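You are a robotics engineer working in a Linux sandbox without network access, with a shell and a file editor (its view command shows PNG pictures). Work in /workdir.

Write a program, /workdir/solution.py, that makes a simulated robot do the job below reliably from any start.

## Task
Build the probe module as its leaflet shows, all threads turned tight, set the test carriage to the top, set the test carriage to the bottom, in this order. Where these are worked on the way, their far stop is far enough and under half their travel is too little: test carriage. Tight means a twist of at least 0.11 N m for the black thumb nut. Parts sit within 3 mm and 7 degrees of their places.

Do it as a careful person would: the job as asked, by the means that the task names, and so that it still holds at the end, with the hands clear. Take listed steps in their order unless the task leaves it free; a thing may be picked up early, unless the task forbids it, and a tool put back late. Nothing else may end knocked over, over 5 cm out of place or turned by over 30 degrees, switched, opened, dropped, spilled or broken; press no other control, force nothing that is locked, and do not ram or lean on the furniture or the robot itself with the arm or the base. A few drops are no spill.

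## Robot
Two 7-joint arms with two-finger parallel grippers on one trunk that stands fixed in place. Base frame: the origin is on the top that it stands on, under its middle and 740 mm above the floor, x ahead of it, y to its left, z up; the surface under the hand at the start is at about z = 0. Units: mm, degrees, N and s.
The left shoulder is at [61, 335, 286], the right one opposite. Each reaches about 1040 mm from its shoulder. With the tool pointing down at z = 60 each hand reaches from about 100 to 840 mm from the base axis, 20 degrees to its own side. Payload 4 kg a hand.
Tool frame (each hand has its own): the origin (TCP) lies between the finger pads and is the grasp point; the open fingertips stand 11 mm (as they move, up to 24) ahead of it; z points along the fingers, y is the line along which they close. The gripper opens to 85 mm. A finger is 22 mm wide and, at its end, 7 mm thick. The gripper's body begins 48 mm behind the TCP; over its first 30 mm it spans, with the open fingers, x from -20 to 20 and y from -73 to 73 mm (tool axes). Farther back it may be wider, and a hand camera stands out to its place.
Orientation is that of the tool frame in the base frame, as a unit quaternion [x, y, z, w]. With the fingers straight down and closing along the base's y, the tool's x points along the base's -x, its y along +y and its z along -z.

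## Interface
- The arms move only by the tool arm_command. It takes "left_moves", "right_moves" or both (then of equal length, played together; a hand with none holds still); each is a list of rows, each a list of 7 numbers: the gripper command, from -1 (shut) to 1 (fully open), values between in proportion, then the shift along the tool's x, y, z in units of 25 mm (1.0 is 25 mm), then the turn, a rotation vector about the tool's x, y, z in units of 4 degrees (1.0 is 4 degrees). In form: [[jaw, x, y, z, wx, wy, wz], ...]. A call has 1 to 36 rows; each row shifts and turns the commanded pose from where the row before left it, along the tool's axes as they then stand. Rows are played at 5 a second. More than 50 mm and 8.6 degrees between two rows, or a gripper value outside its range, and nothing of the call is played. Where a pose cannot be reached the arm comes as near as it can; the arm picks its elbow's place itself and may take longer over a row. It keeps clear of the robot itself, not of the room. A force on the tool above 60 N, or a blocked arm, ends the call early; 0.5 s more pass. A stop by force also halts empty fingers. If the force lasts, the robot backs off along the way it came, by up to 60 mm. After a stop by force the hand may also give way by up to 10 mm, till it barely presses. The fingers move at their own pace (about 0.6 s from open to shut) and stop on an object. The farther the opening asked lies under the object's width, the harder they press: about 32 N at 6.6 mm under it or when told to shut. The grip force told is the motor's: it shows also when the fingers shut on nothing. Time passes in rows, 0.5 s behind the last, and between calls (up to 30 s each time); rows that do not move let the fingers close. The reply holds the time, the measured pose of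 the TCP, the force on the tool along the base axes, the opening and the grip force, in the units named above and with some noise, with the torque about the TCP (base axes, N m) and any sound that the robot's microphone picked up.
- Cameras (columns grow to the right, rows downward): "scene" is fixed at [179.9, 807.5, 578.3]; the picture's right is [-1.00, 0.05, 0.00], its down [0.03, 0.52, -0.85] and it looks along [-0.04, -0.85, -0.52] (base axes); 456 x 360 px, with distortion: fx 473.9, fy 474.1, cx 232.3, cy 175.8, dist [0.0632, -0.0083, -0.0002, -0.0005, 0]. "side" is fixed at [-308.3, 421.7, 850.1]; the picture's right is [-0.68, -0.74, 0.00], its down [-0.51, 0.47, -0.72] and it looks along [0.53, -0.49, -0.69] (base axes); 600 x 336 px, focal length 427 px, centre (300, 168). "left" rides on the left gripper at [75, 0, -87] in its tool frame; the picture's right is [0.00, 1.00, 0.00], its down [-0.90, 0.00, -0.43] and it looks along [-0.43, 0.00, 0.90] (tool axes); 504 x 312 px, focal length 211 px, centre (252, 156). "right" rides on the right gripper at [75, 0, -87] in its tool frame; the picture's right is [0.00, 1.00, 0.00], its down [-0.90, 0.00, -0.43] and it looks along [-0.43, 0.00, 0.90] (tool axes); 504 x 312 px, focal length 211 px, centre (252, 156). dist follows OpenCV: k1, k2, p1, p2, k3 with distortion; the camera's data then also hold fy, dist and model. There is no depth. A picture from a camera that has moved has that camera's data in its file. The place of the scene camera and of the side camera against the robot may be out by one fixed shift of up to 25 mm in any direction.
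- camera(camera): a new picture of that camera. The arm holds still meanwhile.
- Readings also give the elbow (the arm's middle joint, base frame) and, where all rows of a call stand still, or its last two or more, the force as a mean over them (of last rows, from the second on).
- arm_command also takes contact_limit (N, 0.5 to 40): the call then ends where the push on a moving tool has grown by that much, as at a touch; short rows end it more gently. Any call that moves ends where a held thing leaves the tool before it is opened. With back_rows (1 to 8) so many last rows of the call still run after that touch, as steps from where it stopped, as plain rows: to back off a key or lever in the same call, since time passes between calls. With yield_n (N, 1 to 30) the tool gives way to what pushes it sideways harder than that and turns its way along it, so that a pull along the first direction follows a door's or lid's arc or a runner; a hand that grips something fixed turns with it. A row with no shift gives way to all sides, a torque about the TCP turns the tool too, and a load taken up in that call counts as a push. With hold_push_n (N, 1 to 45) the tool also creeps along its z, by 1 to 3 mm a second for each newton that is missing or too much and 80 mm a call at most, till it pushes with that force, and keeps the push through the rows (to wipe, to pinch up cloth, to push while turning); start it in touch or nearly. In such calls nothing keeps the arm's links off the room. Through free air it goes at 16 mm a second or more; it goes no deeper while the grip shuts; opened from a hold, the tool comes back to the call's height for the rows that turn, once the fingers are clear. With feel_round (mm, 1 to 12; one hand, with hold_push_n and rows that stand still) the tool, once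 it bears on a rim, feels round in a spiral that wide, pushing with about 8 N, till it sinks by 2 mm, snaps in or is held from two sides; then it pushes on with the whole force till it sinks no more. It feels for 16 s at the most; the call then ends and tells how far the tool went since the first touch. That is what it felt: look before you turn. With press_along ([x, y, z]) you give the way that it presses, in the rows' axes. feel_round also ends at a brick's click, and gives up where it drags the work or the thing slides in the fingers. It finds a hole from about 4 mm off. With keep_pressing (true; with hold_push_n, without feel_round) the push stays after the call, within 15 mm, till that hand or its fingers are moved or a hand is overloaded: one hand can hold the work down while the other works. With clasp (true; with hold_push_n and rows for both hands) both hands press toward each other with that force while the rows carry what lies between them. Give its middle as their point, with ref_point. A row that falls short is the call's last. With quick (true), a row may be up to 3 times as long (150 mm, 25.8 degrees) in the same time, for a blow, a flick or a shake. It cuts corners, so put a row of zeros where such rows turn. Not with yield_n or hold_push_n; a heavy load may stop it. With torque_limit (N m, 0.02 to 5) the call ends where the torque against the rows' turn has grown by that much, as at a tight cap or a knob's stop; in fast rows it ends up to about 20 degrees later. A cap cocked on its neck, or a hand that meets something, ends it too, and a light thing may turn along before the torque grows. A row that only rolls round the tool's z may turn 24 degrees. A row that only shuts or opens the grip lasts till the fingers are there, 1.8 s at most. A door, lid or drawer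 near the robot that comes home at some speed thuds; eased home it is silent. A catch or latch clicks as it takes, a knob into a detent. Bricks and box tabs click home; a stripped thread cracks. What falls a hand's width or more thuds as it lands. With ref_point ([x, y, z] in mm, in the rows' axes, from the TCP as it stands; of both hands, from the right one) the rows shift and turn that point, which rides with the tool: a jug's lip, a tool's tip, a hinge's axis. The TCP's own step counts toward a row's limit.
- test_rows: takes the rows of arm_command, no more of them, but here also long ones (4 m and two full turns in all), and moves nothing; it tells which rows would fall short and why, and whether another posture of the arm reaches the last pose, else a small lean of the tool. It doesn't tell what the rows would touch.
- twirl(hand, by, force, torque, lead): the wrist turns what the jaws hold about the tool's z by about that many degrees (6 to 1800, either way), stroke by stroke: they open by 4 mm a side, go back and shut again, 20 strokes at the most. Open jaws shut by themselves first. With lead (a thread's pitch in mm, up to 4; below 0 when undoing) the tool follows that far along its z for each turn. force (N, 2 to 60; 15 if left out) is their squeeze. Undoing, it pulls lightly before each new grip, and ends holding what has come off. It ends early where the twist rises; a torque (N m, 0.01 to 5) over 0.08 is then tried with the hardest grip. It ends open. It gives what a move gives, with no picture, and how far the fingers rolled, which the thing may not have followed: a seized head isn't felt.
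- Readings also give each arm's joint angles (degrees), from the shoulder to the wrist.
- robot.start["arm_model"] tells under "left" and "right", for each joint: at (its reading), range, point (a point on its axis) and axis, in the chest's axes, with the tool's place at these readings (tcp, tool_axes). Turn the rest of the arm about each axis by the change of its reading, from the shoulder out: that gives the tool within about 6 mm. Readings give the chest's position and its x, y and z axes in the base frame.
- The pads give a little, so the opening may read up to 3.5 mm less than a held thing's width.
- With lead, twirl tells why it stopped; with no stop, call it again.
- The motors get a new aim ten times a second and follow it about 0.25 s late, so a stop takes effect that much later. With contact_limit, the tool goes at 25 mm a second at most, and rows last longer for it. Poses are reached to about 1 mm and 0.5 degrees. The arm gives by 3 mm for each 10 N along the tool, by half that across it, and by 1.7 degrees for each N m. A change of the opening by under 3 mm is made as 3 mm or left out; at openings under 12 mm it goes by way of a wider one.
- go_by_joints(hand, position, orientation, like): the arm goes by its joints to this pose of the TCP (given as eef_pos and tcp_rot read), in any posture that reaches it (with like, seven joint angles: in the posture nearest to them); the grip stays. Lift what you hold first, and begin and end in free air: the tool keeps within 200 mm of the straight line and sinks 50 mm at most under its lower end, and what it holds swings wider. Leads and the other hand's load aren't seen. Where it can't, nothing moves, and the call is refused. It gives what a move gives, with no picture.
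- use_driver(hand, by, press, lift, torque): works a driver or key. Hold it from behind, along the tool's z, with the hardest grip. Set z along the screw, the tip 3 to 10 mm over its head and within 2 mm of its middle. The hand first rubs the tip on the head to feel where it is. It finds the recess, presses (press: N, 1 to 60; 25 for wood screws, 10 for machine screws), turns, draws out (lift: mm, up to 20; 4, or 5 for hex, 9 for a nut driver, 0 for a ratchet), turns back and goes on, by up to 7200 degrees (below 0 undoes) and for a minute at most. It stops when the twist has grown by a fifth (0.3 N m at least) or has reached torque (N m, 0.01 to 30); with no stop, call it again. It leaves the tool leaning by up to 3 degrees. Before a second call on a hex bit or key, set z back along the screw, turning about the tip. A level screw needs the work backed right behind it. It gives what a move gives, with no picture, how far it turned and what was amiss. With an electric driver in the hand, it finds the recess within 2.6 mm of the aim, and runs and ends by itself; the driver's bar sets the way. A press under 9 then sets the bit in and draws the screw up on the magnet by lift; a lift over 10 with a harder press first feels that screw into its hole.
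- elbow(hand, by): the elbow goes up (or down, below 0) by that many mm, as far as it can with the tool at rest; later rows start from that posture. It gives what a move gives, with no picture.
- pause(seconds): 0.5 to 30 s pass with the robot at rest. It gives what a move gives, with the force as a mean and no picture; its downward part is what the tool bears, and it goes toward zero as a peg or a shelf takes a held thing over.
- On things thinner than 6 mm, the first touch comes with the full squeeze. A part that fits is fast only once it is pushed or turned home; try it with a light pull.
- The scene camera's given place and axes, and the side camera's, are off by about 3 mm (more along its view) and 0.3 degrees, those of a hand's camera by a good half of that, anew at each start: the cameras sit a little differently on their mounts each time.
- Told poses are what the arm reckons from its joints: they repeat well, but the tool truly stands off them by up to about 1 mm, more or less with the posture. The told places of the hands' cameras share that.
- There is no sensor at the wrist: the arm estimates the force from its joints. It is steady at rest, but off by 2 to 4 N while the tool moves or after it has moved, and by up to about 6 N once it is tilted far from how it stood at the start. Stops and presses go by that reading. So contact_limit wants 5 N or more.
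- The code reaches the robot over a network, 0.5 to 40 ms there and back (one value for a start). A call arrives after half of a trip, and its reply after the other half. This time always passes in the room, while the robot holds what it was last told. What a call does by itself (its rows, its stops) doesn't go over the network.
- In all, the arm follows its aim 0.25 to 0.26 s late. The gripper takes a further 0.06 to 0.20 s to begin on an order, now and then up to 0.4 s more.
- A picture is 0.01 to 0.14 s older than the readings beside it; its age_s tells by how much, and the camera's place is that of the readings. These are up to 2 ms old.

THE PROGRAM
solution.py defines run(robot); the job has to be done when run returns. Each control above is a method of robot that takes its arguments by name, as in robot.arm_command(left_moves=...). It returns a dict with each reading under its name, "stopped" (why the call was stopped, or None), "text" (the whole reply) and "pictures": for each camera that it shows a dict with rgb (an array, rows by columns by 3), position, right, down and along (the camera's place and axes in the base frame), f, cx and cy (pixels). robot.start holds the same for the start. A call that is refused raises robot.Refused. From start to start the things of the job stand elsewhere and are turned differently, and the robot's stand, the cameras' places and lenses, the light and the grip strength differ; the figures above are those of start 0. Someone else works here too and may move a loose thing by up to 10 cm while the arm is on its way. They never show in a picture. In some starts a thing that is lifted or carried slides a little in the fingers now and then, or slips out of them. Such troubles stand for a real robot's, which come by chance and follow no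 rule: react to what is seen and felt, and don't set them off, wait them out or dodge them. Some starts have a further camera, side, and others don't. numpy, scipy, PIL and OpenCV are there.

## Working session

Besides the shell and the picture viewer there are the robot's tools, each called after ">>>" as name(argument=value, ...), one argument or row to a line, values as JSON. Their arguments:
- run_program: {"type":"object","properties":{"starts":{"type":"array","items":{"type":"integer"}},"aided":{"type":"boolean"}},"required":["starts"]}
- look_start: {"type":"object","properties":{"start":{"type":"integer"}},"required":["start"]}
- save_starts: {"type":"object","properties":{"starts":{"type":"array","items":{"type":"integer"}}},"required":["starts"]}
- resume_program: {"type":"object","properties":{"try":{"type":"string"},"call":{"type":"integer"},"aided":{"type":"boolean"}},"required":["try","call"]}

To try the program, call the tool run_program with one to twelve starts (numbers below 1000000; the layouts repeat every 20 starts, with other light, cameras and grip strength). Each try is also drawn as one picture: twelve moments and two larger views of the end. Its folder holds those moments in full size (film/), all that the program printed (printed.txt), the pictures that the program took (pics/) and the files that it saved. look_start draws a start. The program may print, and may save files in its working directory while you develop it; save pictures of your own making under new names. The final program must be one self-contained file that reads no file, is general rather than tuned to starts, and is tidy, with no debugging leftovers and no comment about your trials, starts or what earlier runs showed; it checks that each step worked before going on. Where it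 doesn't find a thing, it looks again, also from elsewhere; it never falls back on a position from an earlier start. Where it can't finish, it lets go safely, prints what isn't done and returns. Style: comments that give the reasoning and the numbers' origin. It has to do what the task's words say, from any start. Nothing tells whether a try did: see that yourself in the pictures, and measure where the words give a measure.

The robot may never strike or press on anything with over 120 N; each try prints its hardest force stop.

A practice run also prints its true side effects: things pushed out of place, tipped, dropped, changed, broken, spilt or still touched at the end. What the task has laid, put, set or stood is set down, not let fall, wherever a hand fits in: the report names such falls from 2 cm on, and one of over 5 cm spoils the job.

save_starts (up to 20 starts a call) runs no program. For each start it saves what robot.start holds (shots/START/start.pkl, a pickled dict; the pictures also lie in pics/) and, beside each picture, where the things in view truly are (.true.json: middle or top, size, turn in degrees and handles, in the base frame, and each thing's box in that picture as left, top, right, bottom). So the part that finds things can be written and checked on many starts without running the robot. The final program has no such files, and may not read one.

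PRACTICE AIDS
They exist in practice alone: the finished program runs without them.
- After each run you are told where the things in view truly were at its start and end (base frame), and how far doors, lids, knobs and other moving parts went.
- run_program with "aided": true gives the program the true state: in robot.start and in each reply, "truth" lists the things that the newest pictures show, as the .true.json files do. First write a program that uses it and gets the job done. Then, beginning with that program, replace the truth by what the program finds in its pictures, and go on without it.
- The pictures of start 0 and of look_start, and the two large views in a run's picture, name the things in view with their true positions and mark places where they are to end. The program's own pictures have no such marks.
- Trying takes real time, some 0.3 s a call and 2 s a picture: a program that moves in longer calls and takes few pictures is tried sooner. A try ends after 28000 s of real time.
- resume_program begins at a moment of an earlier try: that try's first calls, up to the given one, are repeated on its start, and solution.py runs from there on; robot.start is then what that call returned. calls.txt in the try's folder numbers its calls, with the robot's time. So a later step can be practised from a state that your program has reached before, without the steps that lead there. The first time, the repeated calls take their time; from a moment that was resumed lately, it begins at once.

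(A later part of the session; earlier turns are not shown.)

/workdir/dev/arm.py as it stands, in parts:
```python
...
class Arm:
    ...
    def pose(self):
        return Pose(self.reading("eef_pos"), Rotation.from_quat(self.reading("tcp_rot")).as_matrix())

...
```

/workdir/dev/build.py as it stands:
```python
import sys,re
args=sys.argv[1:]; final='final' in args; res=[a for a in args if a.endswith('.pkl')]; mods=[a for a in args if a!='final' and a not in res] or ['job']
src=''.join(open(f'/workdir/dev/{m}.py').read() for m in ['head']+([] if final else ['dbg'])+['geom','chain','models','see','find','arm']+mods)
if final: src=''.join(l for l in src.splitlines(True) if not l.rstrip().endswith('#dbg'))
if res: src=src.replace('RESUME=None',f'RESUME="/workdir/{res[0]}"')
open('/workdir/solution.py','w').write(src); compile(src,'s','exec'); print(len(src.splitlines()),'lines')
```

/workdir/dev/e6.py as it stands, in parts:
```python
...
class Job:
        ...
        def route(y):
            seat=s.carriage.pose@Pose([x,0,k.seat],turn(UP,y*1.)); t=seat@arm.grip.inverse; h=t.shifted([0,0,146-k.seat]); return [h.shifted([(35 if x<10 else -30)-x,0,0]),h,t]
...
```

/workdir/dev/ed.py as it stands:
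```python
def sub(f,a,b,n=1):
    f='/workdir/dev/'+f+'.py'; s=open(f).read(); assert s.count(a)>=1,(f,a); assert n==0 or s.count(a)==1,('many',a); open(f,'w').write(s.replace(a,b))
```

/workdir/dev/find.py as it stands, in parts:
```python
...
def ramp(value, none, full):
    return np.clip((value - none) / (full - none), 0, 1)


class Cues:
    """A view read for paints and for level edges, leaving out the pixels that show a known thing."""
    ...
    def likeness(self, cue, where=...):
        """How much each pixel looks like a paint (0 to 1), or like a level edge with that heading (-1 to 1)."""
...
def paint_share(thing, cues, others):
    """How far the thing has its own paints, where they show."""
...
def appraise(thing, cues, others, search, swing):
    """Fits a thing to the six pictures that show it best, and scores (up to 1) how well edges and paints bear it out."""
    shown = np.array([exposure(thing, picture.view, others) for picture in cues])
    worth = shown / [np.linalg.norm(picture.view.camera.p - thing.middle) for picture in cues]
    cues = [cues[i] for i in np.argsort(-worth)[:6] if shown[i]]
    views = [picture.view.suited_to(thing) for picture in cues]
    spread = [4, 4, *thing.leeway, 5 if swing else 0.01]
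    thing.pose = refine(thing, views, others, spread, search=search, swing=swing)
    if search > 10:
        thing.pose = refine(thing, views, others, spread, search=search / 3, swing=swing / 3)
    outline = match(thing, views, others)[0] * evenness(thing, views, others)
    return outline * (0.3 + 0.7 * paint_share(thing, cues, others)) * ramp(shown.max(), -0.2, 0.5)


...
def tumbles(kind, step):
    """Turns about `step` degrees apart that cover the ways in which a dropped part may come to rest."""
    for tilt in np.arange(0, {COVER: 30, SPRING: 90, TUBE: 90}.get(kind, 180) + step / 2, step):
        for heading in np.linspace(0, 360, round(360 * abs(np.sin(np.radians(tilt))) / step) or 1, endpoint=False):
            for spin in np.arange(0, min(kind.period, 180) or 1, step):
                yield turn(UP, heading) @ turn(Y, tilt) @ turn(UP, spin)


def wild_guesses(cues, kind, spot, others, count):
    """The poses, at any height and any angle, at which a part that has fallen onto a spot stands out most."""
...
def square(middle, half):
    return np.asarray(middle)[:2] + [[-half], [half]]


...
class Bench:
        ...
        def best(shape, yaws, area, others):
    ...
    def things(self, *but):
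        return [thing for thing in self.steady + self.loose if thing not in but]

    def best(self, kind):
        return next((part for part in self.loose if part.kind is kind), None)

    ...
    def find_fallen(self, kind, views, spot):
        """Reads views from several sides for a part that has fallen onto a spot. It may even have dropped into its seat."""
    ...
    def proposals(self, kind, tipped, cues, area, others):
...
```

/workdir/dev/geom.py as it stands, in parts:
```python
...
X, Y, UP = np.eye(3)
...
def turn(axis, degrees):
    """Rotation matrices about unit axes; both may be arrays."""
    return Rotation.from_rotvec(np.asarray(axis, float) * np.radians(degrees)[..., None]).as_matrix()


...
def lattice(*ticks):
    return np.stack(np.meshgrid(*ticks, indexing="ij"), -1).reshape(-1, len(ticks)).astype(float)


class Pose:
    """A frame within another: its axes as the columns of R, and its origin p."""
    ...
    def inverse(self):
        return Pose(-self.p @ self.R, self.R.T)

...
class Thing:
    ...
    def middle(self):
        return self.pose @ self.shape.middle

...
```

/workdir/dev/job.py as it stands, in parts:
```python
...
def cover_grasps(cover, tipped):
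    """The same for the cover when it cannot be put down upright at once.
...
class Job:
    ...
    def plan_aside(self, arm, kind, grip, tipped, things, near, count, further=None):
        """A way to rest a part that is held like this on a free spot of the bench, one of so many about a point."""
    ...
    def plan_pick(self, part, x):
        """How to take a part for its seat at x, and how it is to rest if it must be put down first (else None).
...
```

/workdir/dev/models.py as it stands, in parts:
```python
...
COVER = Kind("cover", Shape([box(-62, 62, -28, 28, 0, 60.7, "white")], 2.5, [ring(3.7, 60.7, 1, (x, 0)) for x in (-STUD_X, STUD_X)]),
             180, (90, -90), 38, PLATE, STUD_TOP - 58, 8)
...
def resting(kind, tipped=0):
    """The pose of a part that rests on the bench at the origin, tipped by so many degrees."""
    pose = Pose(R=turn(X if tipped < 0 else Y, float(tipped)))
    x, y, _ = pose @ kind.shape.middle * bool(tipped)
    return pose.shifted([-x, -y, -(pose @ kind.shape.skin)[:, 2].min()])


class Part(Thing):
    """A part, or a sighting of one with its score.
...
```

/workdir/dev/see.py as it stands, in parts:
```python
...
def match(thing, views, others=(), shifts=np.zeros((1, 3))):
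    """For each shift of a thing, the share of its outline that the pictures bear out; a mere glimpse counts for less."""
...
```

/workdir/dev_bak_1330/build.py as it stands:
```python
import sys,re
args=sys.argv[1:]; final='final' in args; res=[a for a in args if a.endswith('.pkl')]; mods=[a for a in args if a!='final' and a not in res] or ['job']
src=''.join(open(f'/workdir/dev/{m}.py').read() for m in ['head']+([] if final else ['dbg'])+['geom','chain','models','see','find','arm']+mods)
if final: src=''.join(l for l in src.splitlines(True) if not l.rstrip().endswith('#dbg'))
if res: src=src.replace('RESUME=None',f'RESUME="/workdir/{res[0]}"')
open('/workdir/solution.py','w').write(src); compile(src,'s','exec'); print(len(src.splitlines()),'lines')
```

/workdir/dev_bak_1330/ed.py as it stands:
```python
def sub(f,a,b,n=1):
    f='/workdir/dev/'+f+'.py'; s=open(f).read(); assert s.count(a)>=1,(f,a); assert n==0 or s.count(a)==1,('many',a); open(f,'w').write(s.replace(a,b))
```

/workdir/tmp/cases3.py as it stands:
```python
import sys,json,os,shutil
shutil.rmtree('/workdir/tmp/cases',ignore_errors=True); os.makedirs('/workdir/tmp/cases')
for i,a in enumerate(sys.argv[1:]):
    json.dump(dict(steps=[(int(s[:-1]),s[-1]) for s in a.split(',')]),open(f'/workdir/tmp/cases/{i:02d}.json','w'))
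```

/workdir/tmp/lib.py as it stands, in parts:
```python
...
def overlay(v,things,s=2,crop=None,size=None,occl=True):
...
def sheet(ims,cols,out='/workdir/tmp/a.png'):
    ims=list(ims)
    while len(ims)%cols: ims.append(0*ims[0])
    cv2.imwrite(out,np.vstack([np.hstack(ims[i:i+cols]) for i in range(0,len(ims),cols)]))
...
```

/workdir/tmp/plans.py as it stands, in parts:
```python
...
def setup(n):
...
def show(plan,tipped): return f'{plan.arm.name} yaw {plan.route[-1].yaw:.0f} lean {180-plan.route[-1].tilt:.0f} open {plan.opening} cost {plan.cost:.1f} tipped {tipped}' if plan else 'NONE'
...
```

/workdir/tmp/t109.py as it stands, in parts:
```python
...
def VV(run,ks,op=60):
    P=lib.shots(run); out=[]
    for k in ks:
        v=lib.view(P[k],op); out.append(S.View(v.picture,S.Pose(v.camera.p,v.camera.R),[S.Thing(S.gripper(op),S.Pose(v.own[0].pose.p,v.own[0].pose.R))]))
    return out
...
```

>>> run_program(
  starts=[70,71],
  aided=true,
)

```text
start 70: the program crashed; ended at 450 s after 266 calls; force stops 0; side effects: none; picture: runs/047_start70/film.png
truly, at the start (base frame, mm): brass guide bush middle [462.0, 151.0, 10.0], turned -166.0 degrees; red probe plunger middle [214.0, 277.0, 28.0], turned -95.0 degrees; blue coil spring middle [201.0, 78.0, 17.0], turned 51.0 degrees; green sensor board middle [396.0, 179.0, 20.0], turned -98.0 degrees; small square motor middle [319.0, -117.0, 21.0], turned -122.0 degrees; spacer tube middle [364.0, -199.0, 29.0], turned 146.0 degrees; spacer tube middle [336.0, -61.0, 29.0], turned 146.0 degrees; white module cover middle [127.0, -148.0, 30.0], turned 60.0 degrees; yellow encoder wheel middle [304.0, 118.0, 6.0], turned -125.0 degrees; black thumb nut middle [465.0, -62.0, 7.0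], turned -174.0 degrees; black thumb nut middle [285.0, -243.0, 7.0], turned -43.0 degrees; test carriage middle [415.0, 53.0, 63.0], slid to 0.0 (shut 0.0, open 150.0); probe module leaflet middle [630.0, -221.0, 133.0], turned -90.0 degrees; wooden parts holder middle [353.0, 185.0, 12.0], turned -98.0 degrees; purple motor driver middle [405.0, 355.0, 13.0], turned -90.0 degrees; yellow fuse module middle [335.0, 355.0, 14.0], turned -90.0 degrees
truly, at the end (base frame, mm): brass guide bush middle [462.0, 151.0, 10.0], turned -166.0 degrees; red probe plunger middle [214.0, 277.0, 28.0], turned -95.0 degrees; blue coil spring middle [201.0, 78.0, 17.0], turned 51.0 degrees; green sensor board middle [396.0, 179.0, 20.0], turned -98.0 degrees; small square motor middle [319.0, -117.0, 21.0], turned -122.0 degrees; spacer tube middle [364.0, -199.0, 29.0], turned 146.0 degrees; spacer tube middle [338.0, -63.0, 29.0], turned 148.0 degrees; white module cover middle [328.0, -18.0, 62.0], turned 32.0 degrees; yellow encoder wheel middle [304.0, 118.0, 6.0], turned -125.0 degrees; black thumb nut middle [465.0, -62.0, 7.0], turned -174.0 degrees; black thumb nut middle [285.0, -243.0, 7.0], turned -43.0 degrees; test carriage middle [415.0, 53.0, 129.0], slid to 65.7 (shut 0.0, open 150.0); white safety link middle [265.0, 355.0, 14.0], turned -90.0 degrees; grey terminal block middle [265.0, 420.0, 13.0], turned -90.0 degrees; yellow fuse module middle [335.0, 355.0, 14.0], turned -90.0 degrees; red fuse module middle [335.0, 420.0, 14.0], turned -90.0 degrees
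truly, parts that move: test carriage slides from 0 (shut) to 150 (open) mm: 0 at the start, 0 to 65.7 on the way, 65.7 at the end
Traceback (most recent call last):
  File "solution.py", line 2651, in run
    job.persist(step)
    ~~~~~~~~~~~^^^^^^
  File "solution.py", line 2515, in persist
    return step()
  File "solution.py", line 2645, in step
    if arm:=job.fetch(kind,x): job.place(arm,x)
            ~~~~~~~~~^^^^^^^^
  File "solution.py", line 1964, in fetch
    part = self.locate(kind)
  File "solution.py", line 1867, in locate
    raise Lost(f"the {kind.name} was not found")
<run_path>.Lost: the cover was not found

start 71: the program ran to its end; ended at 105 s after 50 calls; force stops 0; side effects: none; picture: runs/047_start71/film.png
truly, at the start (base frame, mm): brass guide bush middle [283.0, -69.0, 10.0], turned -114.0 degrees; red probe plunger middle [101.0, 9.0, 28.0], turned 6.0 degrees; blue coil spring middle [153.0, 47.0, 17.0], turned -73.0 degrees; green sensor board middle [327.0, 262.0, 20.0], turned -94.0 degrees; small square motor middle [310.0, -259.0, 21.0], turned -84.0 degrees; spacer tube middle [253.0, 209.0, 29.0], turned 160.0 degrees; spacer tube middle [295.0, -115.0, 29.0], turned 141.0 degrees; white module cover middle [409.0, 198.0, 30.0], turned -151.0 degrees; yellow encoder wheel middle [125.0, 216.0, 6.0], turned -152.0 degrees; black thumb nut middle [175.0, -37.0, 7.0], turned -154.0 degrees; black thumb nut middle [358.0, -47.0, 7.0], turned -15.0 degrees; test carriage middle [365.0, 53.0, 63.0], slid to 0.0 (shut 0.0, open 150.0); probe module leaflet middle [544.0, -188.0, 133.0], turned -101.0 degrees; wooden parts holder middle [283.0, 266.0, 12.0], turned -94.0 degrees; purple motor driver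 middle [355.0, 355.0, 13.0], turned -90.0 degrees; yellow fuse module middle [285.0, 355.0, 14.0], turned -90.0 degrees
truly, at the end (base frame, mm): brass guide bush middle [283.0, -69.0, 10.0], turned -114.0 degrees; red probe plunger middle [101.0, 9.0, 28.0], turned 6.0 degrees; blue coil spring middle [153.0, 47.0, 17.0], turned -73.0 degrees; green sensor board middle [327.0, 262.0, 20.0], turned -94.0 degrees; small square motor middle [310.0, -259.0, 21.0], turned -84.0 degrees; spacer tube middle [253.0, 209.0, 29.0], turned 160.0 degrees; spacer tube middle [295.0, -115.0, 29.0], turned 141.0 degrees; white module cover middle [295.0, 55.0, 85.0], turned -90.0 degrees; yellow encoder wheel middle [125.0, 216.0, 6.0], turned -152.0 degrees; black thumb nut middle [175.0, -37.0, 7.0], turned -154.0 degrees; black thumb nut middle [358.0, -47.0, 7.0], turned -15.0 degrees; test carriage middle [365.0, 53.0, 63.0], slid to 0.0 (shut 0.0, open 150.0); probe module leaflet middle [544.0, -188.0, 133.0], turned -101.0 degrees; wooden parts holder middle [283.0, 266.0, 12.0], turned -94.0 degrees; white safety link middle [215.0, 355.0, 14.0], turned -90.0 degrees; yellow fuse module middle [285.0, 355.0, 14.0], turned -90.0 degrees
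truly, parts that move: test carriage slides from 0 (shut) to 150 (open) mm: 0 at the start, 0 to 0 on the way, 0 at the end
```

```bash
cd /workdir && cut -c1-190 runs/047_start70/log.txt | grep -v "^\S* *\S* *\S* *>" | head -70; echo; cut -c1-190 runs/047_start71/log.txt | head -20
```

```text
[   0.0    0 #0] CASE {'steps': [[8, 'u']]}
[   0.0    0 #0] STEP 11
[   0.0    1 #0] FLIP 90 25
[  10.1    1 #7]   near 0.98 [0. 0. 0. 0. 0. 0.] [0.98] [ 127.1 -147.7   30.3] 0.0 149.7 [([127.0, -148.0, 30.0], 0, 60.0, None)]
[  15.7    1 #10]   shut 56.0 28.5 [-0.3  0.2 -0.2] [-0.8 -0.4  3.7]
[  15.7    1 #11]   in hand 0.89 [0.1 0.1 0. ] -0.0 0.89 [-0.1 -0.1  1. ] 0.1 0.98 w 56.0 true [(array([-0.28, -1.18,  0.64]), 0)]
[  15.7    1 #11]   grip [0.1 0.1 0. ]
[  15.7    1 #11]   way out 2 [ 44. -26. 111.] 16.0
[  19.3    1 #14]   in hand 0.84 [0.2 0.1 0. ] -0.0 0.8 [-0.1 -0.1  1.1] 0.2 0.94 w 56.0 true [(array([ 0.13, -0.84,  0.63]), 0)]
[  19.3    1 #14] ASIDE [ 198. -122.  118.] -120 65 [ 37.  34.   0. 125. -87.  64. -23.]
[  32.0    2 #20]   in hand 0.69 [-0.2 -0.1  0. ] -0.0 0.69 [-0.8 -0.1  1. ] -0.8 0.77 w 56.0 true [(array([-0.99, -0.22,  0.48]), 90)]
[  32.0    2 #20] ASIDE [ 198. -122.  118.] -120 65 [ 37.  34.   0. 125. -87.  64. -23.]
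[  34.5    2 #22]    > arm_command stopped in row 10 (left hand): the force on the tool changed by as much as was asked; the commanded pose now lies on the row's line, as far along as the to
[  37.0    2 #22]   down [ 0.1 -0.   0.4] [-2.1 -1.1  2.8]
[  38.4    2 #24]   ease [0. 0. 0.] [-2.1 -1.1  2.8] [-2.2 -1.3  2.6]
[  41.6    5 #26] NOFLIP
[  41.6    5 #27]   back off [array([ 198., -122.,  209.])]
[  45.6    5 #28] INSPECT [ 185. -145.   10.] left 90 0 7.0
[  53.5    6 #33] INSPECT [ 185. -145.   10.] left 180 40 8.3
[  59.6    6 #38] INSPECT [ 185. -145.   10.] left -120 20 7.5
[  65.8    6 #43] INSPECT [ 185. -145.   10.] left -30 20 13.4
[  78.3  147 #48] FOUND cover [-253.6 -150.5  106.6] 9 -20 0.04 foot 71.1 level 0 next 0.02 [ 91.4 -95.5 106.6] [([185.0, -146.0, 62.0], 90, -30.0, None)]
[  78.3  147 #48] INSPECT [310.  55.   0.] left 90 40 7.8
[ 113.8  147 #51]    resync [ 0.2 -1.   2.5]
[ 115.4  147 #53]      seen cover [195.4 159.6  30.3] 0 107 0.3 0.0 False
[ 115.4  148 #53]      seen spring [201.5  79.9  17. ] 0 51 0.56 0.8 True
[ 115.4  148 #53]      seen spring [201.7  78.9  17. ] 0 0 0.63 0.0 True
[ 115.4  148 #53]      seen spacer tube [337.3 -60.5  29. ] 0 0 0.62 0.0 False
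[ 115.4  148 #53]      seen spacer tube [462.4 162.9  29. ] 0 0 0.28 0.0 False
[ 115.4  148 #53] INSPECT [195. 160.  30.] left 120 20 6.4
[ 122.5  149 #58]      seen cover [209.  154.9  30.3] 0 104 0.02 0.3 True
[ 122.5  149 #58]      seen spring [202.   78.6  17. ] 0 51 0.84 0.74 True
[ 122.5  149 #58]      seen spring [201.8  78.7  17. ] 0 0 0.84 0.0 True
[ 122.5  150 #58] INSPECT [159. 323.  62.] left 120 40 6.6
[ 127.1  150 #62]      seen plunger [214.6 277.9  28. ] 0 0 0.63 0.0 True
[ 127.1  151 #62]      seen thumb nut [267.5 409.1   7. ] 0 0 0.27 0.0 False
[ 127.1  151 #62] INSPECT [390.  55.   0.] left 90 40 7.8
[ 134.8  151 #66]    resync [ 3.2 -0.9 10.8]
[ 136.2  151 #67]    resync [ 2.1 -0.9 10.4]
[ 136.2  151 #67] TROUBLE the left arm fell short
[ 136.2  151 #68]   back off [array([392.,   0., 126.])]
[ 137.8  151 #69] INSPECT [484. 176.  28.] left 90 0 5.4
[ 147.2  153 #75]      seen holder [353.4 185.3  12. ] 0 -8 0.61 0.8 True
[ 147.2  153 #75]      seen holder [353.4 185.5  12. ] 0 -7 0.6 0.0 True
[ 147.2  154 #75]      seen guide bush [462.4 152.   10. ] 0 -166 0.87 0.8 True
[ 147.2  154 #75]      seen guide bush [462.5 152.1  10. ] 0 0 0.87 0.0 True
[ 147.2  154 #75]      seen sensor board [397.5 179.2  20. ] 0 -6 0.67 0.8 False
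[ 147.2  154 #75]      seen sensor board [396.7 179.6  20. ] 0 -7 0.58 0.0 False
[ 147.2  154 #75]      seen encoder wheel [461.4 153.6   5.8] 0 0 0.58 0.0 True
[ 147.2  154 #75]      seen encoder wheel [313.9 118.7   5.8] 0 0 0.39 0.0 True
[ 147.2  154 #75]      seen thumb nut [462.6 151.4   7. ] 0 0 0.25 0.0 True
[ 147.2  154 #75]      seen spacer tube [460.3 157.1  29. ] 0 0 0.0 0.28 True
[ 147.2  155 #75] INSPECT [310.  55.   0.] left 90 40 10.2
[ 157.7  156 #81]      seen guide bush [463.4 155.2  10. ] 0 0 0.38 0.0 False
[ 157.7  156 #81]      seen spring [200.8  79.6  17. ] 0 0 0.72 0.84 False
[ 157.7  156 #81]      seen spring [200.7  79.9  17. ] 0 0 0.72 0.0 False
[ 157.7  156 #81]      seen sensor board [392.6 184.3  20. ] 0 -14 0.0 0.74 False
[ 157.7  156 #81]      seen encoder wheel [472.5 174.4   5.8] 0 0 0.5 0.0 False
[ 157.7  157 #81]      seen thumb nut [466.7 -60.4   7. ] 0 -174 0.83 0.8 True
[ 157.7  157 #81]      seen thumb nut [466.7 -60.3   7. ] 0 0 0.84 0.0 True
[ 157.7  157 #81]      seen spacer tube [337.2 -60.5  29. ] 0 146 0.83 0.74 True
[ 157.7  157 #81]      seen spacer tube [337.2 -60.5  29. ] 0 0 0.83 0.0 True
[ 157.7  157 #81] INSPECT [357. 195.  28.] left 60 0 5.8
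[ 165.8  157 #86]      seen holder [353.5 185.4  12. ] 0 -7 0.64 0.74 True
[ 165.8  157 #86]      seen holder [353.5 185.4  12. ] 0 -7 0.63 0.0 True
[ 165.8  158 #86]      seen guide bush [462.3 151.8  10. ] 0 -166 0.79 0.87 True
[ 165.8  158 #86]      seen guide bush [462.3 151.8  10. ] 0 0 0.82 0.0 True
[ 165.8  158 #86]      seen plunger [214.5 276.8  28. ] 0 -95 0.7 0.8 True
[ 165.8  158 #86]      seen plunger [214.7 276.9  28. ] 0 0 0.72 0.0 True
[ 165.8  158 #86]      seen sensor board [396.9 179.1  20. ] 0 -8 0.32 0.55 False

[   0.0    0 #0] CASE {'steps': [[8, 'f']]}
[   0.0    0 #0] STEP 11
[   0.0    1 #0] NOFLIP
[   0.0    1 #0] NOFLIP
[   0.0    1 #0] INSPECT [409. 198.  10.] left 30 0 8.8
[   8.5    1 #6] INSPECT [409. 198.  10.] left 180 20 9.4
[  18.3    1 #10] INSPECT [409. 198.  10.] left -90 40 7.8
[  22.9    1 #14] INSPECT [409. 198.  10.] left 60 40 10.9
[  31.2  144 #19] FOUND cover [115.  143.1  30. ] 0 119 0.6 foot -0.6 level 1 next 0.05 [410.  198.1  30. ] [([409.0, 198.0, 30.0], 0, -151.0, None)]
[  31.2  144 #19]   ends 13.4 -5.8 []
[  31.2  145 #19] PLAN cover [410.  198.1  30.4] 0 119 0.6 left yaw 119 lean 0 open 70 cost 2.0 tipped None [ 21.  18.   0. 111.  -0.  51.  41.] [([409.0, 198.0, 30.0], 0, -151.0, None)]
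[  67.5  146 #24]      seen cover [409.7 197.6  30.4] 0 119 0.92 0.0 True
[  67.5  146 #24]      seen cover [415.3 170.   62. ] 90 119 0.26 0.0 True
[  67.5  146 #24]      seen cover [410.9 198.6  28. ] 90 -152 0.42 0.0 True
[  67.5  146 #24]      seen sensor board [327.  261.6  20. ] 0 -4 0.59 0.74 False
[  67.5  146 #24]      seen sensor board [327.1 261.6  20. ] 0 -4 0.59 0.0 False
[  67.5  147 #24] PLAN cover [410.  198.1  30.4] 0 119 0.6 left yaw 119 lean 0 open 70 cost 1.0 tipped None [ 21.  18.   0. 111.  -0.  51.  41.] [([409.0, 198.0, 30.0], 0, -151.0, None)]
[  70.3  147 #26]   ends 0.0 0.0 []
[  70.3  147 #26]   near 0.81 [] [0.92] [409.7 197.6  30.4] 0.0 118.9 [([409.0, 198.0, 30.0], 0, -151.0, None)]
[  76.0  147 #29]   shut 56.0 37.5 [0.2 0.1 0.3] [0.9 1.2 0.8]
```

```bash
cd /workdir/tmp && export OMP_NUM_THREADS=1 OPENBLAS_NUM_THREADS=1 && cat > t112.py <<'EOF'
from t109 import *
S.true=lambda *a:[]
F,job,b=setup(10); b.sightings=[p for p in b.sightings if p.kind is not S.COVER]
V=VV('047_start70',[33,38,43,48])
cues=[S.Cues(v,b.steady) for v in V]
for yaw in (-30,60):
    p=S.Part(S.COVER,S.Pose([185,-146,0],S.turn(S.UP,float(yaw)))@S.resting(S.COVER,90))
    print(S.appraise(p,cues,b.steady,4,4),S.paint_share(p,cues,b.steady),p.middle)
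    if yaw==-30 or S.match(p,V)[0]>.4: q=p
for t in(90,-90,0): print(t,[(c.middle.round(),round(c.pose.yaw)) for c in b.proposals(S.COVER,t,cues,S.square([185,-146],200),b.steady)])
lib.sheet([lib.overlay(v,[q],s=1.5) if 0 else lib.overlay(v,[q],s=1) for v in V]+[cv2.cvtColor((255*c.likeness('white')).astype(np.uint8),cv2.COLOR_GRAY2BGR) for c in cues],4)
EOF
python t112.py; grep -n "FOUND\|PLAN\|TROUBLE\|CARRI\|seen cover" ../runs/047_start70/log.txt | cut -c1-170 | tail -30
```

```text
0.2081807808508332 0.3208378672343315 [ 183.75 -143.     62.  ]
0.3368092244978824 0.31099001579665736 [ 184.96 -145.21   62.  ]
90 [(array([123.,  31.,  62.]), 150), (array([ -15., -107.,   62.]), 120), (array([  68., -226.,   62.]), 150), (array([ 86., -98.,  62.]), 165), (array([ -15., -300.,   62.]), 15), (array([ 334., -272.,   62.]), 90), (array([261., -33.,  62.]), -30), (array([ 224., -190.,   62.]), 15)]
-90 [(array([114.,  49.,  28.]), 135), (array([  77., -245.,   28.]), -75), (array([  -6., -263.,   28.]), -75), (array([ 380., -309.,   28.]), -75), (array([  77., -144.,   28.]), -105), (array([-15., -61.,  28.]), -105)]
0 [(array([123.,  49.,  30.]), 120), (array([  77., -245.,   30.]), 105), (array([ -15., -291.,   30.]), 90), (array([ 362., -300.,   30.]), 105), (array([  77., -144.,   30.]), 75), (array([ -15., -144.,   30.]), 90), (array([-15., -61.,  30.]), 75)]
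22:[  78.3  147 #48] FOUND cover [-253.6 -150.5  106.6] 9 -20 0.04 foot 71.1 level 0 next 0.02 [ 91.4 -95.5 106.6] [([185.0, -146.0, 62.0], 90, -30.0, None)]
25:[ 115.4  147 #53]      seen cover [195.4 159.6  30.3] 0 107 0.3 0.0 False
31:[ 122.5  149 #58]      seen cover [209.  154.9  30.3] 0 104 0.02 0.3 True
40:[ 136.2  151 #67] TROUBLE the left arm fell short
176:[ 306.9  190 #169] CARRIAGE (65.0,) left 90 10 [ 84.  -67.7  66.2] 32 4.5 [48. 40.  0. 75.  7. 73. 39.]
196:[ 341.9  193 #198]      seen cover [323.8 -17.4  62. ] 90 112 0.25 0.0 True
```

View /workdir/tmp/a.png

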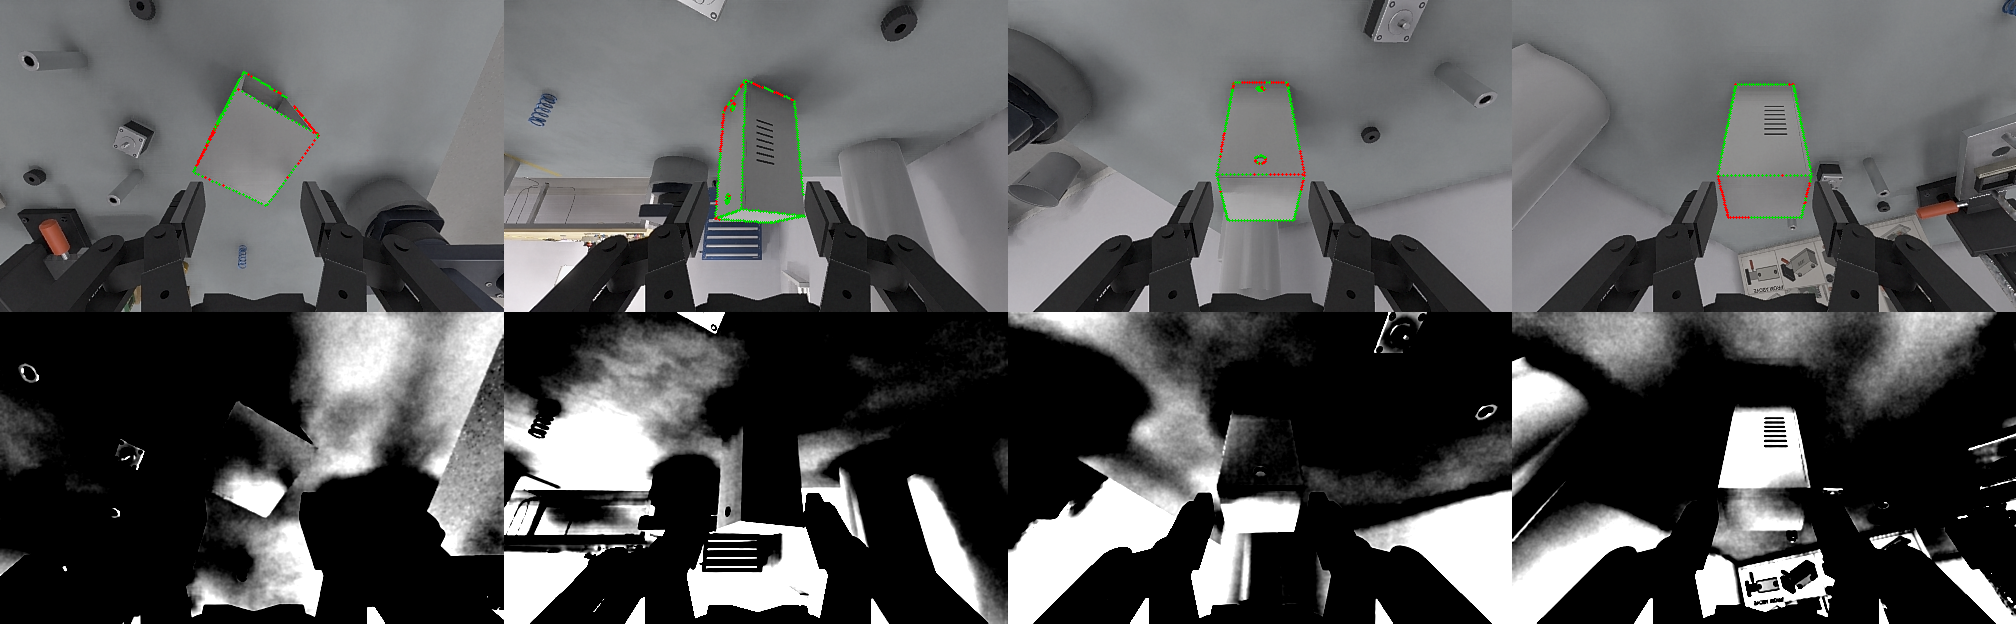

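```bash
cd /workdir && grep -h "CHECK cover" runs/0[34]*/log.txt | cut -c1-90 | tail -14; cat > /tmp/e.py <<'EOF'
from ed import sub
sub('find', """    return outline * (0.3 + 0.7 * paint_share(thing, cues, others)) * ramp(shown.max(), -0.2, 0.5)
""", """    # The cover is white only where the light falls on it. Once it is known to be about, its large outline is enough.
    paint = 1 if thing.shape is COVER.shape and thing.traced else paint_share(thing, cues, others)
    return outline * (0.3 + 0.7 * paint) * ramp(shown.max(), -0.2, 0.5)
""")
sub('find', """                yield turn(UP, heading) @ turn(Y, tilt) @ turn(UP, spin)
""", """                yield turn(UP, heading) @ turn(Y, tilt) @ turn(UP, spin)
    if kind is COVER:
        yield from (turn(UP, heading) @ resting(kind, tipped).R for heading, tipped in lattice(np.arange(0, 180, step), kind.rests))
""")
EOF
cd dev && PYTHONPATH=. python /tmp/e.py && cd .. && python dev/build.py && cd tmp && cat > t113.py <<'EOF'
from t109 import *
S.true=lambda *a:[]; S.note=print
F,job,b=setup(10); b.sightings=[p for p in b.sightings if p.kind is not S.COVER]
V=VV('047_start70',[33,38,43,48]); t=time.process_time()
b.find_fallen(S.COVER,V,np.array([205,-130,10.])); p=b.best(S.COVER); print(p.middle,p.pose.R.round(1).tolist(),p.score,len(p.views),time.process_time()-t)
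print(show(*job.plan_pick(p,0.)))
EOF
export OMP_NUM_THREADS=1 OPENBLAS_NUM_THREADS=1; python t113.py & python t94.py '03[57]*' '[3,6,7,8,9,10]' | grep cover; wait
```

```text
[ 635.0   82 #420] CHECK cover [-0.7  0.   0.5] 0.88 0.49 else [0. 0. 8.] 0.35 [-0.7  0.8 
[ 759.3   99 #490] CHECK cover [-0.7  0.  -0.5] 0.94 0.54 else [-0.7  0.  10.5] 0.31 [-0.2
[ 537.8   72 #344] CHECK cover [ 0.7  0.  -0.5] 0.93 0.49 else [0.7 0.  8. ] 0.39 [-0.1  0
[ 866.5  155 #518] CHECK cover [ 0.7  0.  -0.5] 0.86 0.7 else [0.7 0.  3. ] 0.04 [-0.1 -0.
[ 531.9   79 #332] CHECK cover [ 0.   0.  -0.5] 0.94 0.92 else [0.7 0.  8.5] 0.05 [-0.6 -0
[ 515.9   71 #312] CHECK cover [ 0.7  0.  -0.5] 0.96 0.51 else [0. 0. 7.] 0.38 [-0.1  0.4 
[ 565.1  102 #335] CHECK cover [-0.7  0.  -0.5] 0.96 0.52 else [-0.7  0.   7.5] 0.38 [0.6 
[ 554.5   82 #328] CHECK cover [0. 0. 0.] 0.95 0.54 else [0. 0. 8.] 0.37 [-0.4  0.7 -0.1] 
[ 525.7   95 #309] CHECK cover [0.7 0.  0. ] 0.96 0.84 else [-0.7  0.  16.5] 0.04 [ 0.2 -0
[ 105.0  148 #50] CHECK cover [ 0.   0.  -0.5] 0.95 0.52 else [-0.7  0.  10.5] 0.24 [-0.9 
2560 lines
FOUND cover [-160.  -200.2   62.2] 90 60 0.66 foot 0.1 level 0 next 0.4 [ 185.  -145.2   62.2] []
  ends 36.0 -4.2 []
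[ 184.96 -145.17   62.  ] [[0.0, -0.9, 0.5], [0.0, 0.5, 0.9], [-1.0, 0.0, 0.0]] 0.6582647540537143 0 115.677750684
right yaw 60 lean 45 open 70 cost 18.2 tipped None
10 start27 cover true [ 35.  -1. 104.] 8 found [ 35.4  -0.6 103.5] 8 0.90 | left yaw -2 lean 8 open 70 cost 8.4 tipped None 123+1s
```

```bash
cd /workdir/tmp && cat > t114.py <<'EOF'
from plans import *
g=S.grasps
for n in (4,8,12,14,16,18):
  for T2 in(-90,180):
    F,job,b=setup(n); out=[]
    for T in(90,T2):
        p=b.best(S.COVER); pa=S.Job.plan_aside
        S.grasps=lambda part,tipped,lows,pitches,asides: S.cover_grasps(part,T) if not tipped else iter(())
        job.plan_aside=lambda arm,kind,grip,tipped,things,near,count,further=None: pa(job,arm,kind,grip,T,things,near,count)
        plan,_=job.plan_pick(p,None); out.append(bool(plan))
        if not plan: break
        grip=plan.route[-1].inverse@p.pose; b.sightings.remove(p); pl=job.plan_aside(plan.arm,S.COVER,grip,T,b.things(),p.middle,8)
        b.sightings.append(S.Part(S.COVER,pl.route[-1]@grip,.8,True))
    print(n,T2,out,flush=True)
EOF
export OMP_NUM_THREADS=1 OPENBLAS_NUM_THREADS=1; python t114.py | grep -v lying
```

```text
4 -90 [True, True]
4 180 [True, True]
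8 -90 [False]
8 180 [False]
12 -90 [True, True]
12 180 [True, True]
14 -90 [True, True]
14 180 [True, False]
16 -90 [True, True]
16 180 [True, True]
18 -90 [True, True]
18 180 [True, True]
```

```bash
cd /workdir && python dev/build.py job ft e18 && python tmp/cases3.py 8f 8u
```

```text
2656 lines
```

>>> run_program(
  starts=[72,76],
  aided=true,
)

```text
start 72: the program crashed; ended at 113 s after 52 calls; force stops 0; side effects: none; picture: runs/048_start72/film.png
truly, at the start (base frame, mm): brass guide bush middle [259.0, -47.0, 10.0], turned -135.0 degrees; red probe plunger middle [202.0, 37.0, 28.0], turned 136.0 degrees; blue coil spring middle [460.0, -106.0, 17.0], turned 50.0 degrees; green sensor board middle [332.0, 228.0, 20.0], turned -114.0 degrees; small square motor middle [276.0, -265.0, 21.0], turned -118.0 degrees; spacer tube middle [224.0, -365.0, 29.0], turned -152.0 degrees; spacer tube middle [382.0, -240.0, 29.0], turned 126.0 degrees; white module cover middle [172.0, 163.0, 30.0], turned -166.0 degrees; yellow encoder wheel middle [286.0, -93.0, 6.0], turned 10.0 degrees; black thumb nut middle [335.0, 38.0, 7.0], turned -60.0 degrees; black thumb nut middle [290.0, -187.0, 7.0], turned 98.0 degrees; test carriage middle [415.0, 53.0, 63.0], slid to 0.0 (shut 0.0, open 150.0); probe module leaflet middle [621.0, -162.0, 133.0], turned -95.0 degrees; purple motor driver middle [405.0, 355.0, 13.0], turned -90.0 degrees
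truly, at the end (base frame, mm): brass guide bush middle [259.0, -47.0, 10.0], turned -135.0 degrees; red probe plunger middle [202.0, 37.0, 28.0], turned 136.0 degrees; blue coil spring middle [460.0, -106.0, 17.0], turned 50.0 degrees; green sensor board middle [332.0, 228.0, 20.0], turned -114.0 degrees; small square motor middle [276.0, -265.0, 21.0], turned -118.0 degrees; spacer tube middle [224.0, -365.0, 29.0], turned -152.0 degrees; spacer tube middle [382.0, -240.0, 29.0], turned 126.0 degrees; white module cover middle [184.0, 177.0, 62.0], turned 0.0 degrees; yellow encoder wheel middle [286.0, -93.0, 6.0], turned 10.0 degrees; black thumb nut middle [335.0, 38.0, 7.0], turned -60.0 degrees; black thumb nut middle [290.0, -187.0, 7.0], turned 98.0 degrees; test carriage middle [415.0, 53.0, 63.0], slid to 0.0 (shut 0.0, open 150.0); wooden parts holder middle [292.0, 247.0, 12.0], turned -114.0 degrees; white safety link middle [265.0, 355.0, 14.0], turned -90.0 degrees; yellow fuse module middle [335.0, 355.0, 14.0], turned -90.0 degrees; grey terminal block middle [265.0, 420.0, 13.0], turned -90.0 degrees
truly, parts that move: test carriage slides from 0 (shut) to 150 (open) mm: 0 at the start, 0 to 0 on the way, 0 at the end
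Traceback (most recent call last):
  File "solution.py", line 2653, in run
    job.fallen.append(b.best(kind)); job.tries.clear(); job.recover()
                                                        ~~~~~~~~~~~^^
  File "solution.py", line 2509, in recover
    self.look_under(self.fallen[0])
    ~~~~~~~~~~~~~~~^^^^^^^^^^^^^^^^
  File "solution.py", line 1836, in look_under
    bench.strays.append(fallen.kind)
                        ^^^^^^^^^^^
AttributeError: 'NoneType' object has no attribute 'kind'

start 76: the program crashed; ended at 73 s after 43 calls; force stops 0; side effects: em cover is still touched; em pillar0 is still touched; picture: runs/048_start76/film.png
truly, at the start (base frame, mm): brass guide bush middle [101.0, 217.0, 10.0], turned 14.0 degrees; red probe plunger middle [230.0, 52.0, 28.0], turned 85.0 degrees; blue coil spring middle [437.0, 293.0, 17.0], turned -54.0 degrees; green sensor board middle [443.0, 235.0, 20.0], turned -75.0 degrees; small square motor middle [195.0, -310.0, 21.0], turned -48.0 degrees; spacer tube middle [333.0, -313.0, 29.0], turned -169.0 degrees; spacer tube middle [388.0, -30.0, 29.0], turned -103.0 degrees; white module cover middle [239.0, -90.0, 30.0], turned 65.0 degrees; yellow encoder wheel middle [232.0, -180.0, 6.0], turned 78.0 degrees; black thumb nut middle [326.0, -184.0, 7.0], turned 54.0 degrees; black thumb nut middle [317.0, -9.0, 7.0], turned 14.0 degrees; test carriage middle [415.0, 53.0, 63.0], slid to 0.0 (shut 0.0, open 150.0); wooden parts holder middle [401.0, 223.0, 12.0], turned -75.0 degrees; probe module leaflet middle [603.0, -211.0, 133.0], turned -97.0 degrees; yellow fuse module middle [335.0, 355.0, 14.0], turned -90.0 degrees; purple motor driver middle [405.0, 355.0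, 13.0], turned -90.0 degrees
truly, at the end (base frame, mm): brass guide bush middle [101.0, 217.0, 10.0], turned 14.0 degrees; red probe plunger middle [230.0, 52.0, 28.0], turned 85.0 degrees; blue coil spring middle [437.0, 293.0, 17.0], turned -54.0 degrees; green sensor board middle [443.0, 235.0, 20.0], turned -75.0 degrees; small square motor middle [195.0, -310.0, 21.0], turned -48.0 degrees; spacer tube middle [333.0, -313.0, 29.0], turned -169.0 degrees; spacer tube middle [388.0, -30.0, 29.0], turned -103.0 degrees; white module cover middle [187.0, -63.0, 57.0], turned -150.0 degrees; yellow encoder wheel middle [232.0, -180.0, 6.0], turned 78.0 degrees; black thumb nut middle [326.0, -184.0, 7.0], turned 54.0 degrees; black thumb nut middle [317.0, -9.0, 7.0], turned 14.0 degrees; test carriage middle [415.0, 53.0, 63.0], slid to 0.0 (shut 0.0, open 150.0); wooden parts holder middle [401.0, 223.0, 12.0], turned -75.0 degrees; probe module leaflet middle [603.0, -211.0, 133.0], turned -97.0 degrees
truly, parts that move: test carriage slides from 0 (shut) to 150 (open) mm: 0 at the start, 0 to 0 on the way, 0 at the end
Traceback (most recent call last):
  File "solution.py", line 2652, in run
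    flip(job,90); flip(job,180 if mode=='u' else -90)
                  ~~~~^^^^^^^^^^^^^^^^^^^^^^^^^^^^^^^
  File "solution.py", line 2643, in flip
    if job.pick(part,plan,[plan.arm.look()]): job.set_aside(plan.arm,T)
                                              ~~~~~~~~~~~~~^^^^^^^^^^^^
  File "solution.py", line 2182, in set_aside
    arm.slide(above, down.shifted(15 * UP), pace=(20, 8))
    ~~~~~~~~~^^^^^^^^^^^^^^^^^^^^^^^^^^^^^^^^^^^^^^^^^^^^
  File "solution.py", line 1408, in slide
    raise Trouble(f"the {self.name} arm was stopped: {stopped}")
<run_path>.Trouble: the right arm was stopped: stopped in row 6 (right hand): the arm was blocked (hand on something outside); the commanded pose is now the measured one
```

```bash
cd /workdir && for s in 72 76; do grep "FOUND\|PLAN\|TROUBLE\|FLIP\|near\|shut\|ends\|down\|CHECK\|DONE\|insert\|CASE" runs/048_start$s/log.txt | cut -c1-175; done
```

```text
[   0.0    0 #0] CASE {'steps': [[8, 'f']]}
[   0.0    1 #0] FLIP 90 25
[   9.8    1 #7]   near 0.96 [0. 0. 0. 0. 0. 0.] [0.96] [172.1 162.   30.3] 0.0 -75.8 [([172.0, 163.0, 30.0], 0, -166.0, None)]
[  15.1    1 #10]   shut 56.1 21.7 [-0.4 -0.4  0.1] [2.3 2.2 0.8]
[  34.2    3 #20]   down [-0.4  0.6 -0.5] [-0.6  1.3  0.7]
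[  39.1    3 #24] FLIP -90 25
[  44.7    3 #29]   ends 6.4 -3.7 []
[  44.7    3 #29]   near 0.55 [] [0.62] [184.  176.5  62. ] 90.0 90.0 [([184.0, 177.0, 62.0], 90, 0.0, None)]
[  49.9    3 #32]   shut 65.5 20.7 [ 0.2 -0.1  0.4] [-0.1  0.2  4.2]
[  82.2  109 #50] FOUND cover [-198.3  197.6  141.1] 30 -8 0.12 foot 82.2 level 0 next 0.11 [146.7 252.6 141.1] [([184.0, 177.0, 62.0], 90, 0.0, None)]
[   0.0    0 #0] CASE {'steps': [[8, 'u']]}
[   0.0    1 #0] FLIP 90 25
[   7.5    1 #6]   near 0.97 [0. 0. 0. 0. 0. 0.] [0.98] [238.8 -90.3  30.3] 0.0 154.7 [([239.0, -90.0, 30.0], 0, 65.0, None)]
[  12.8    1 #9]   shut 56.0 39.5 [-0.2  0.2 -0.1] [ 0.9 -0.6  0.8]
[  33.1    2 #20]   down [-0.1 -0.6 -0.5] [-0.7 -0.8  3.8]
[  38.0    3 #24] FLIP 180 5
[  46.2    3 #29]   ends 0.0 0.0 []
[  46.2    3 #29]   near 0.87 [] [0.85] [183.6 -64.9  62. ] 90.0 -29.8 [([184.0, -65.0, 62.0], 90, -120.0, None)]
[  51.6    3 #32]   shut 56.0 39.6 [-0.1 -0.1 -0.1] [0.2 0.3 0.6]
```

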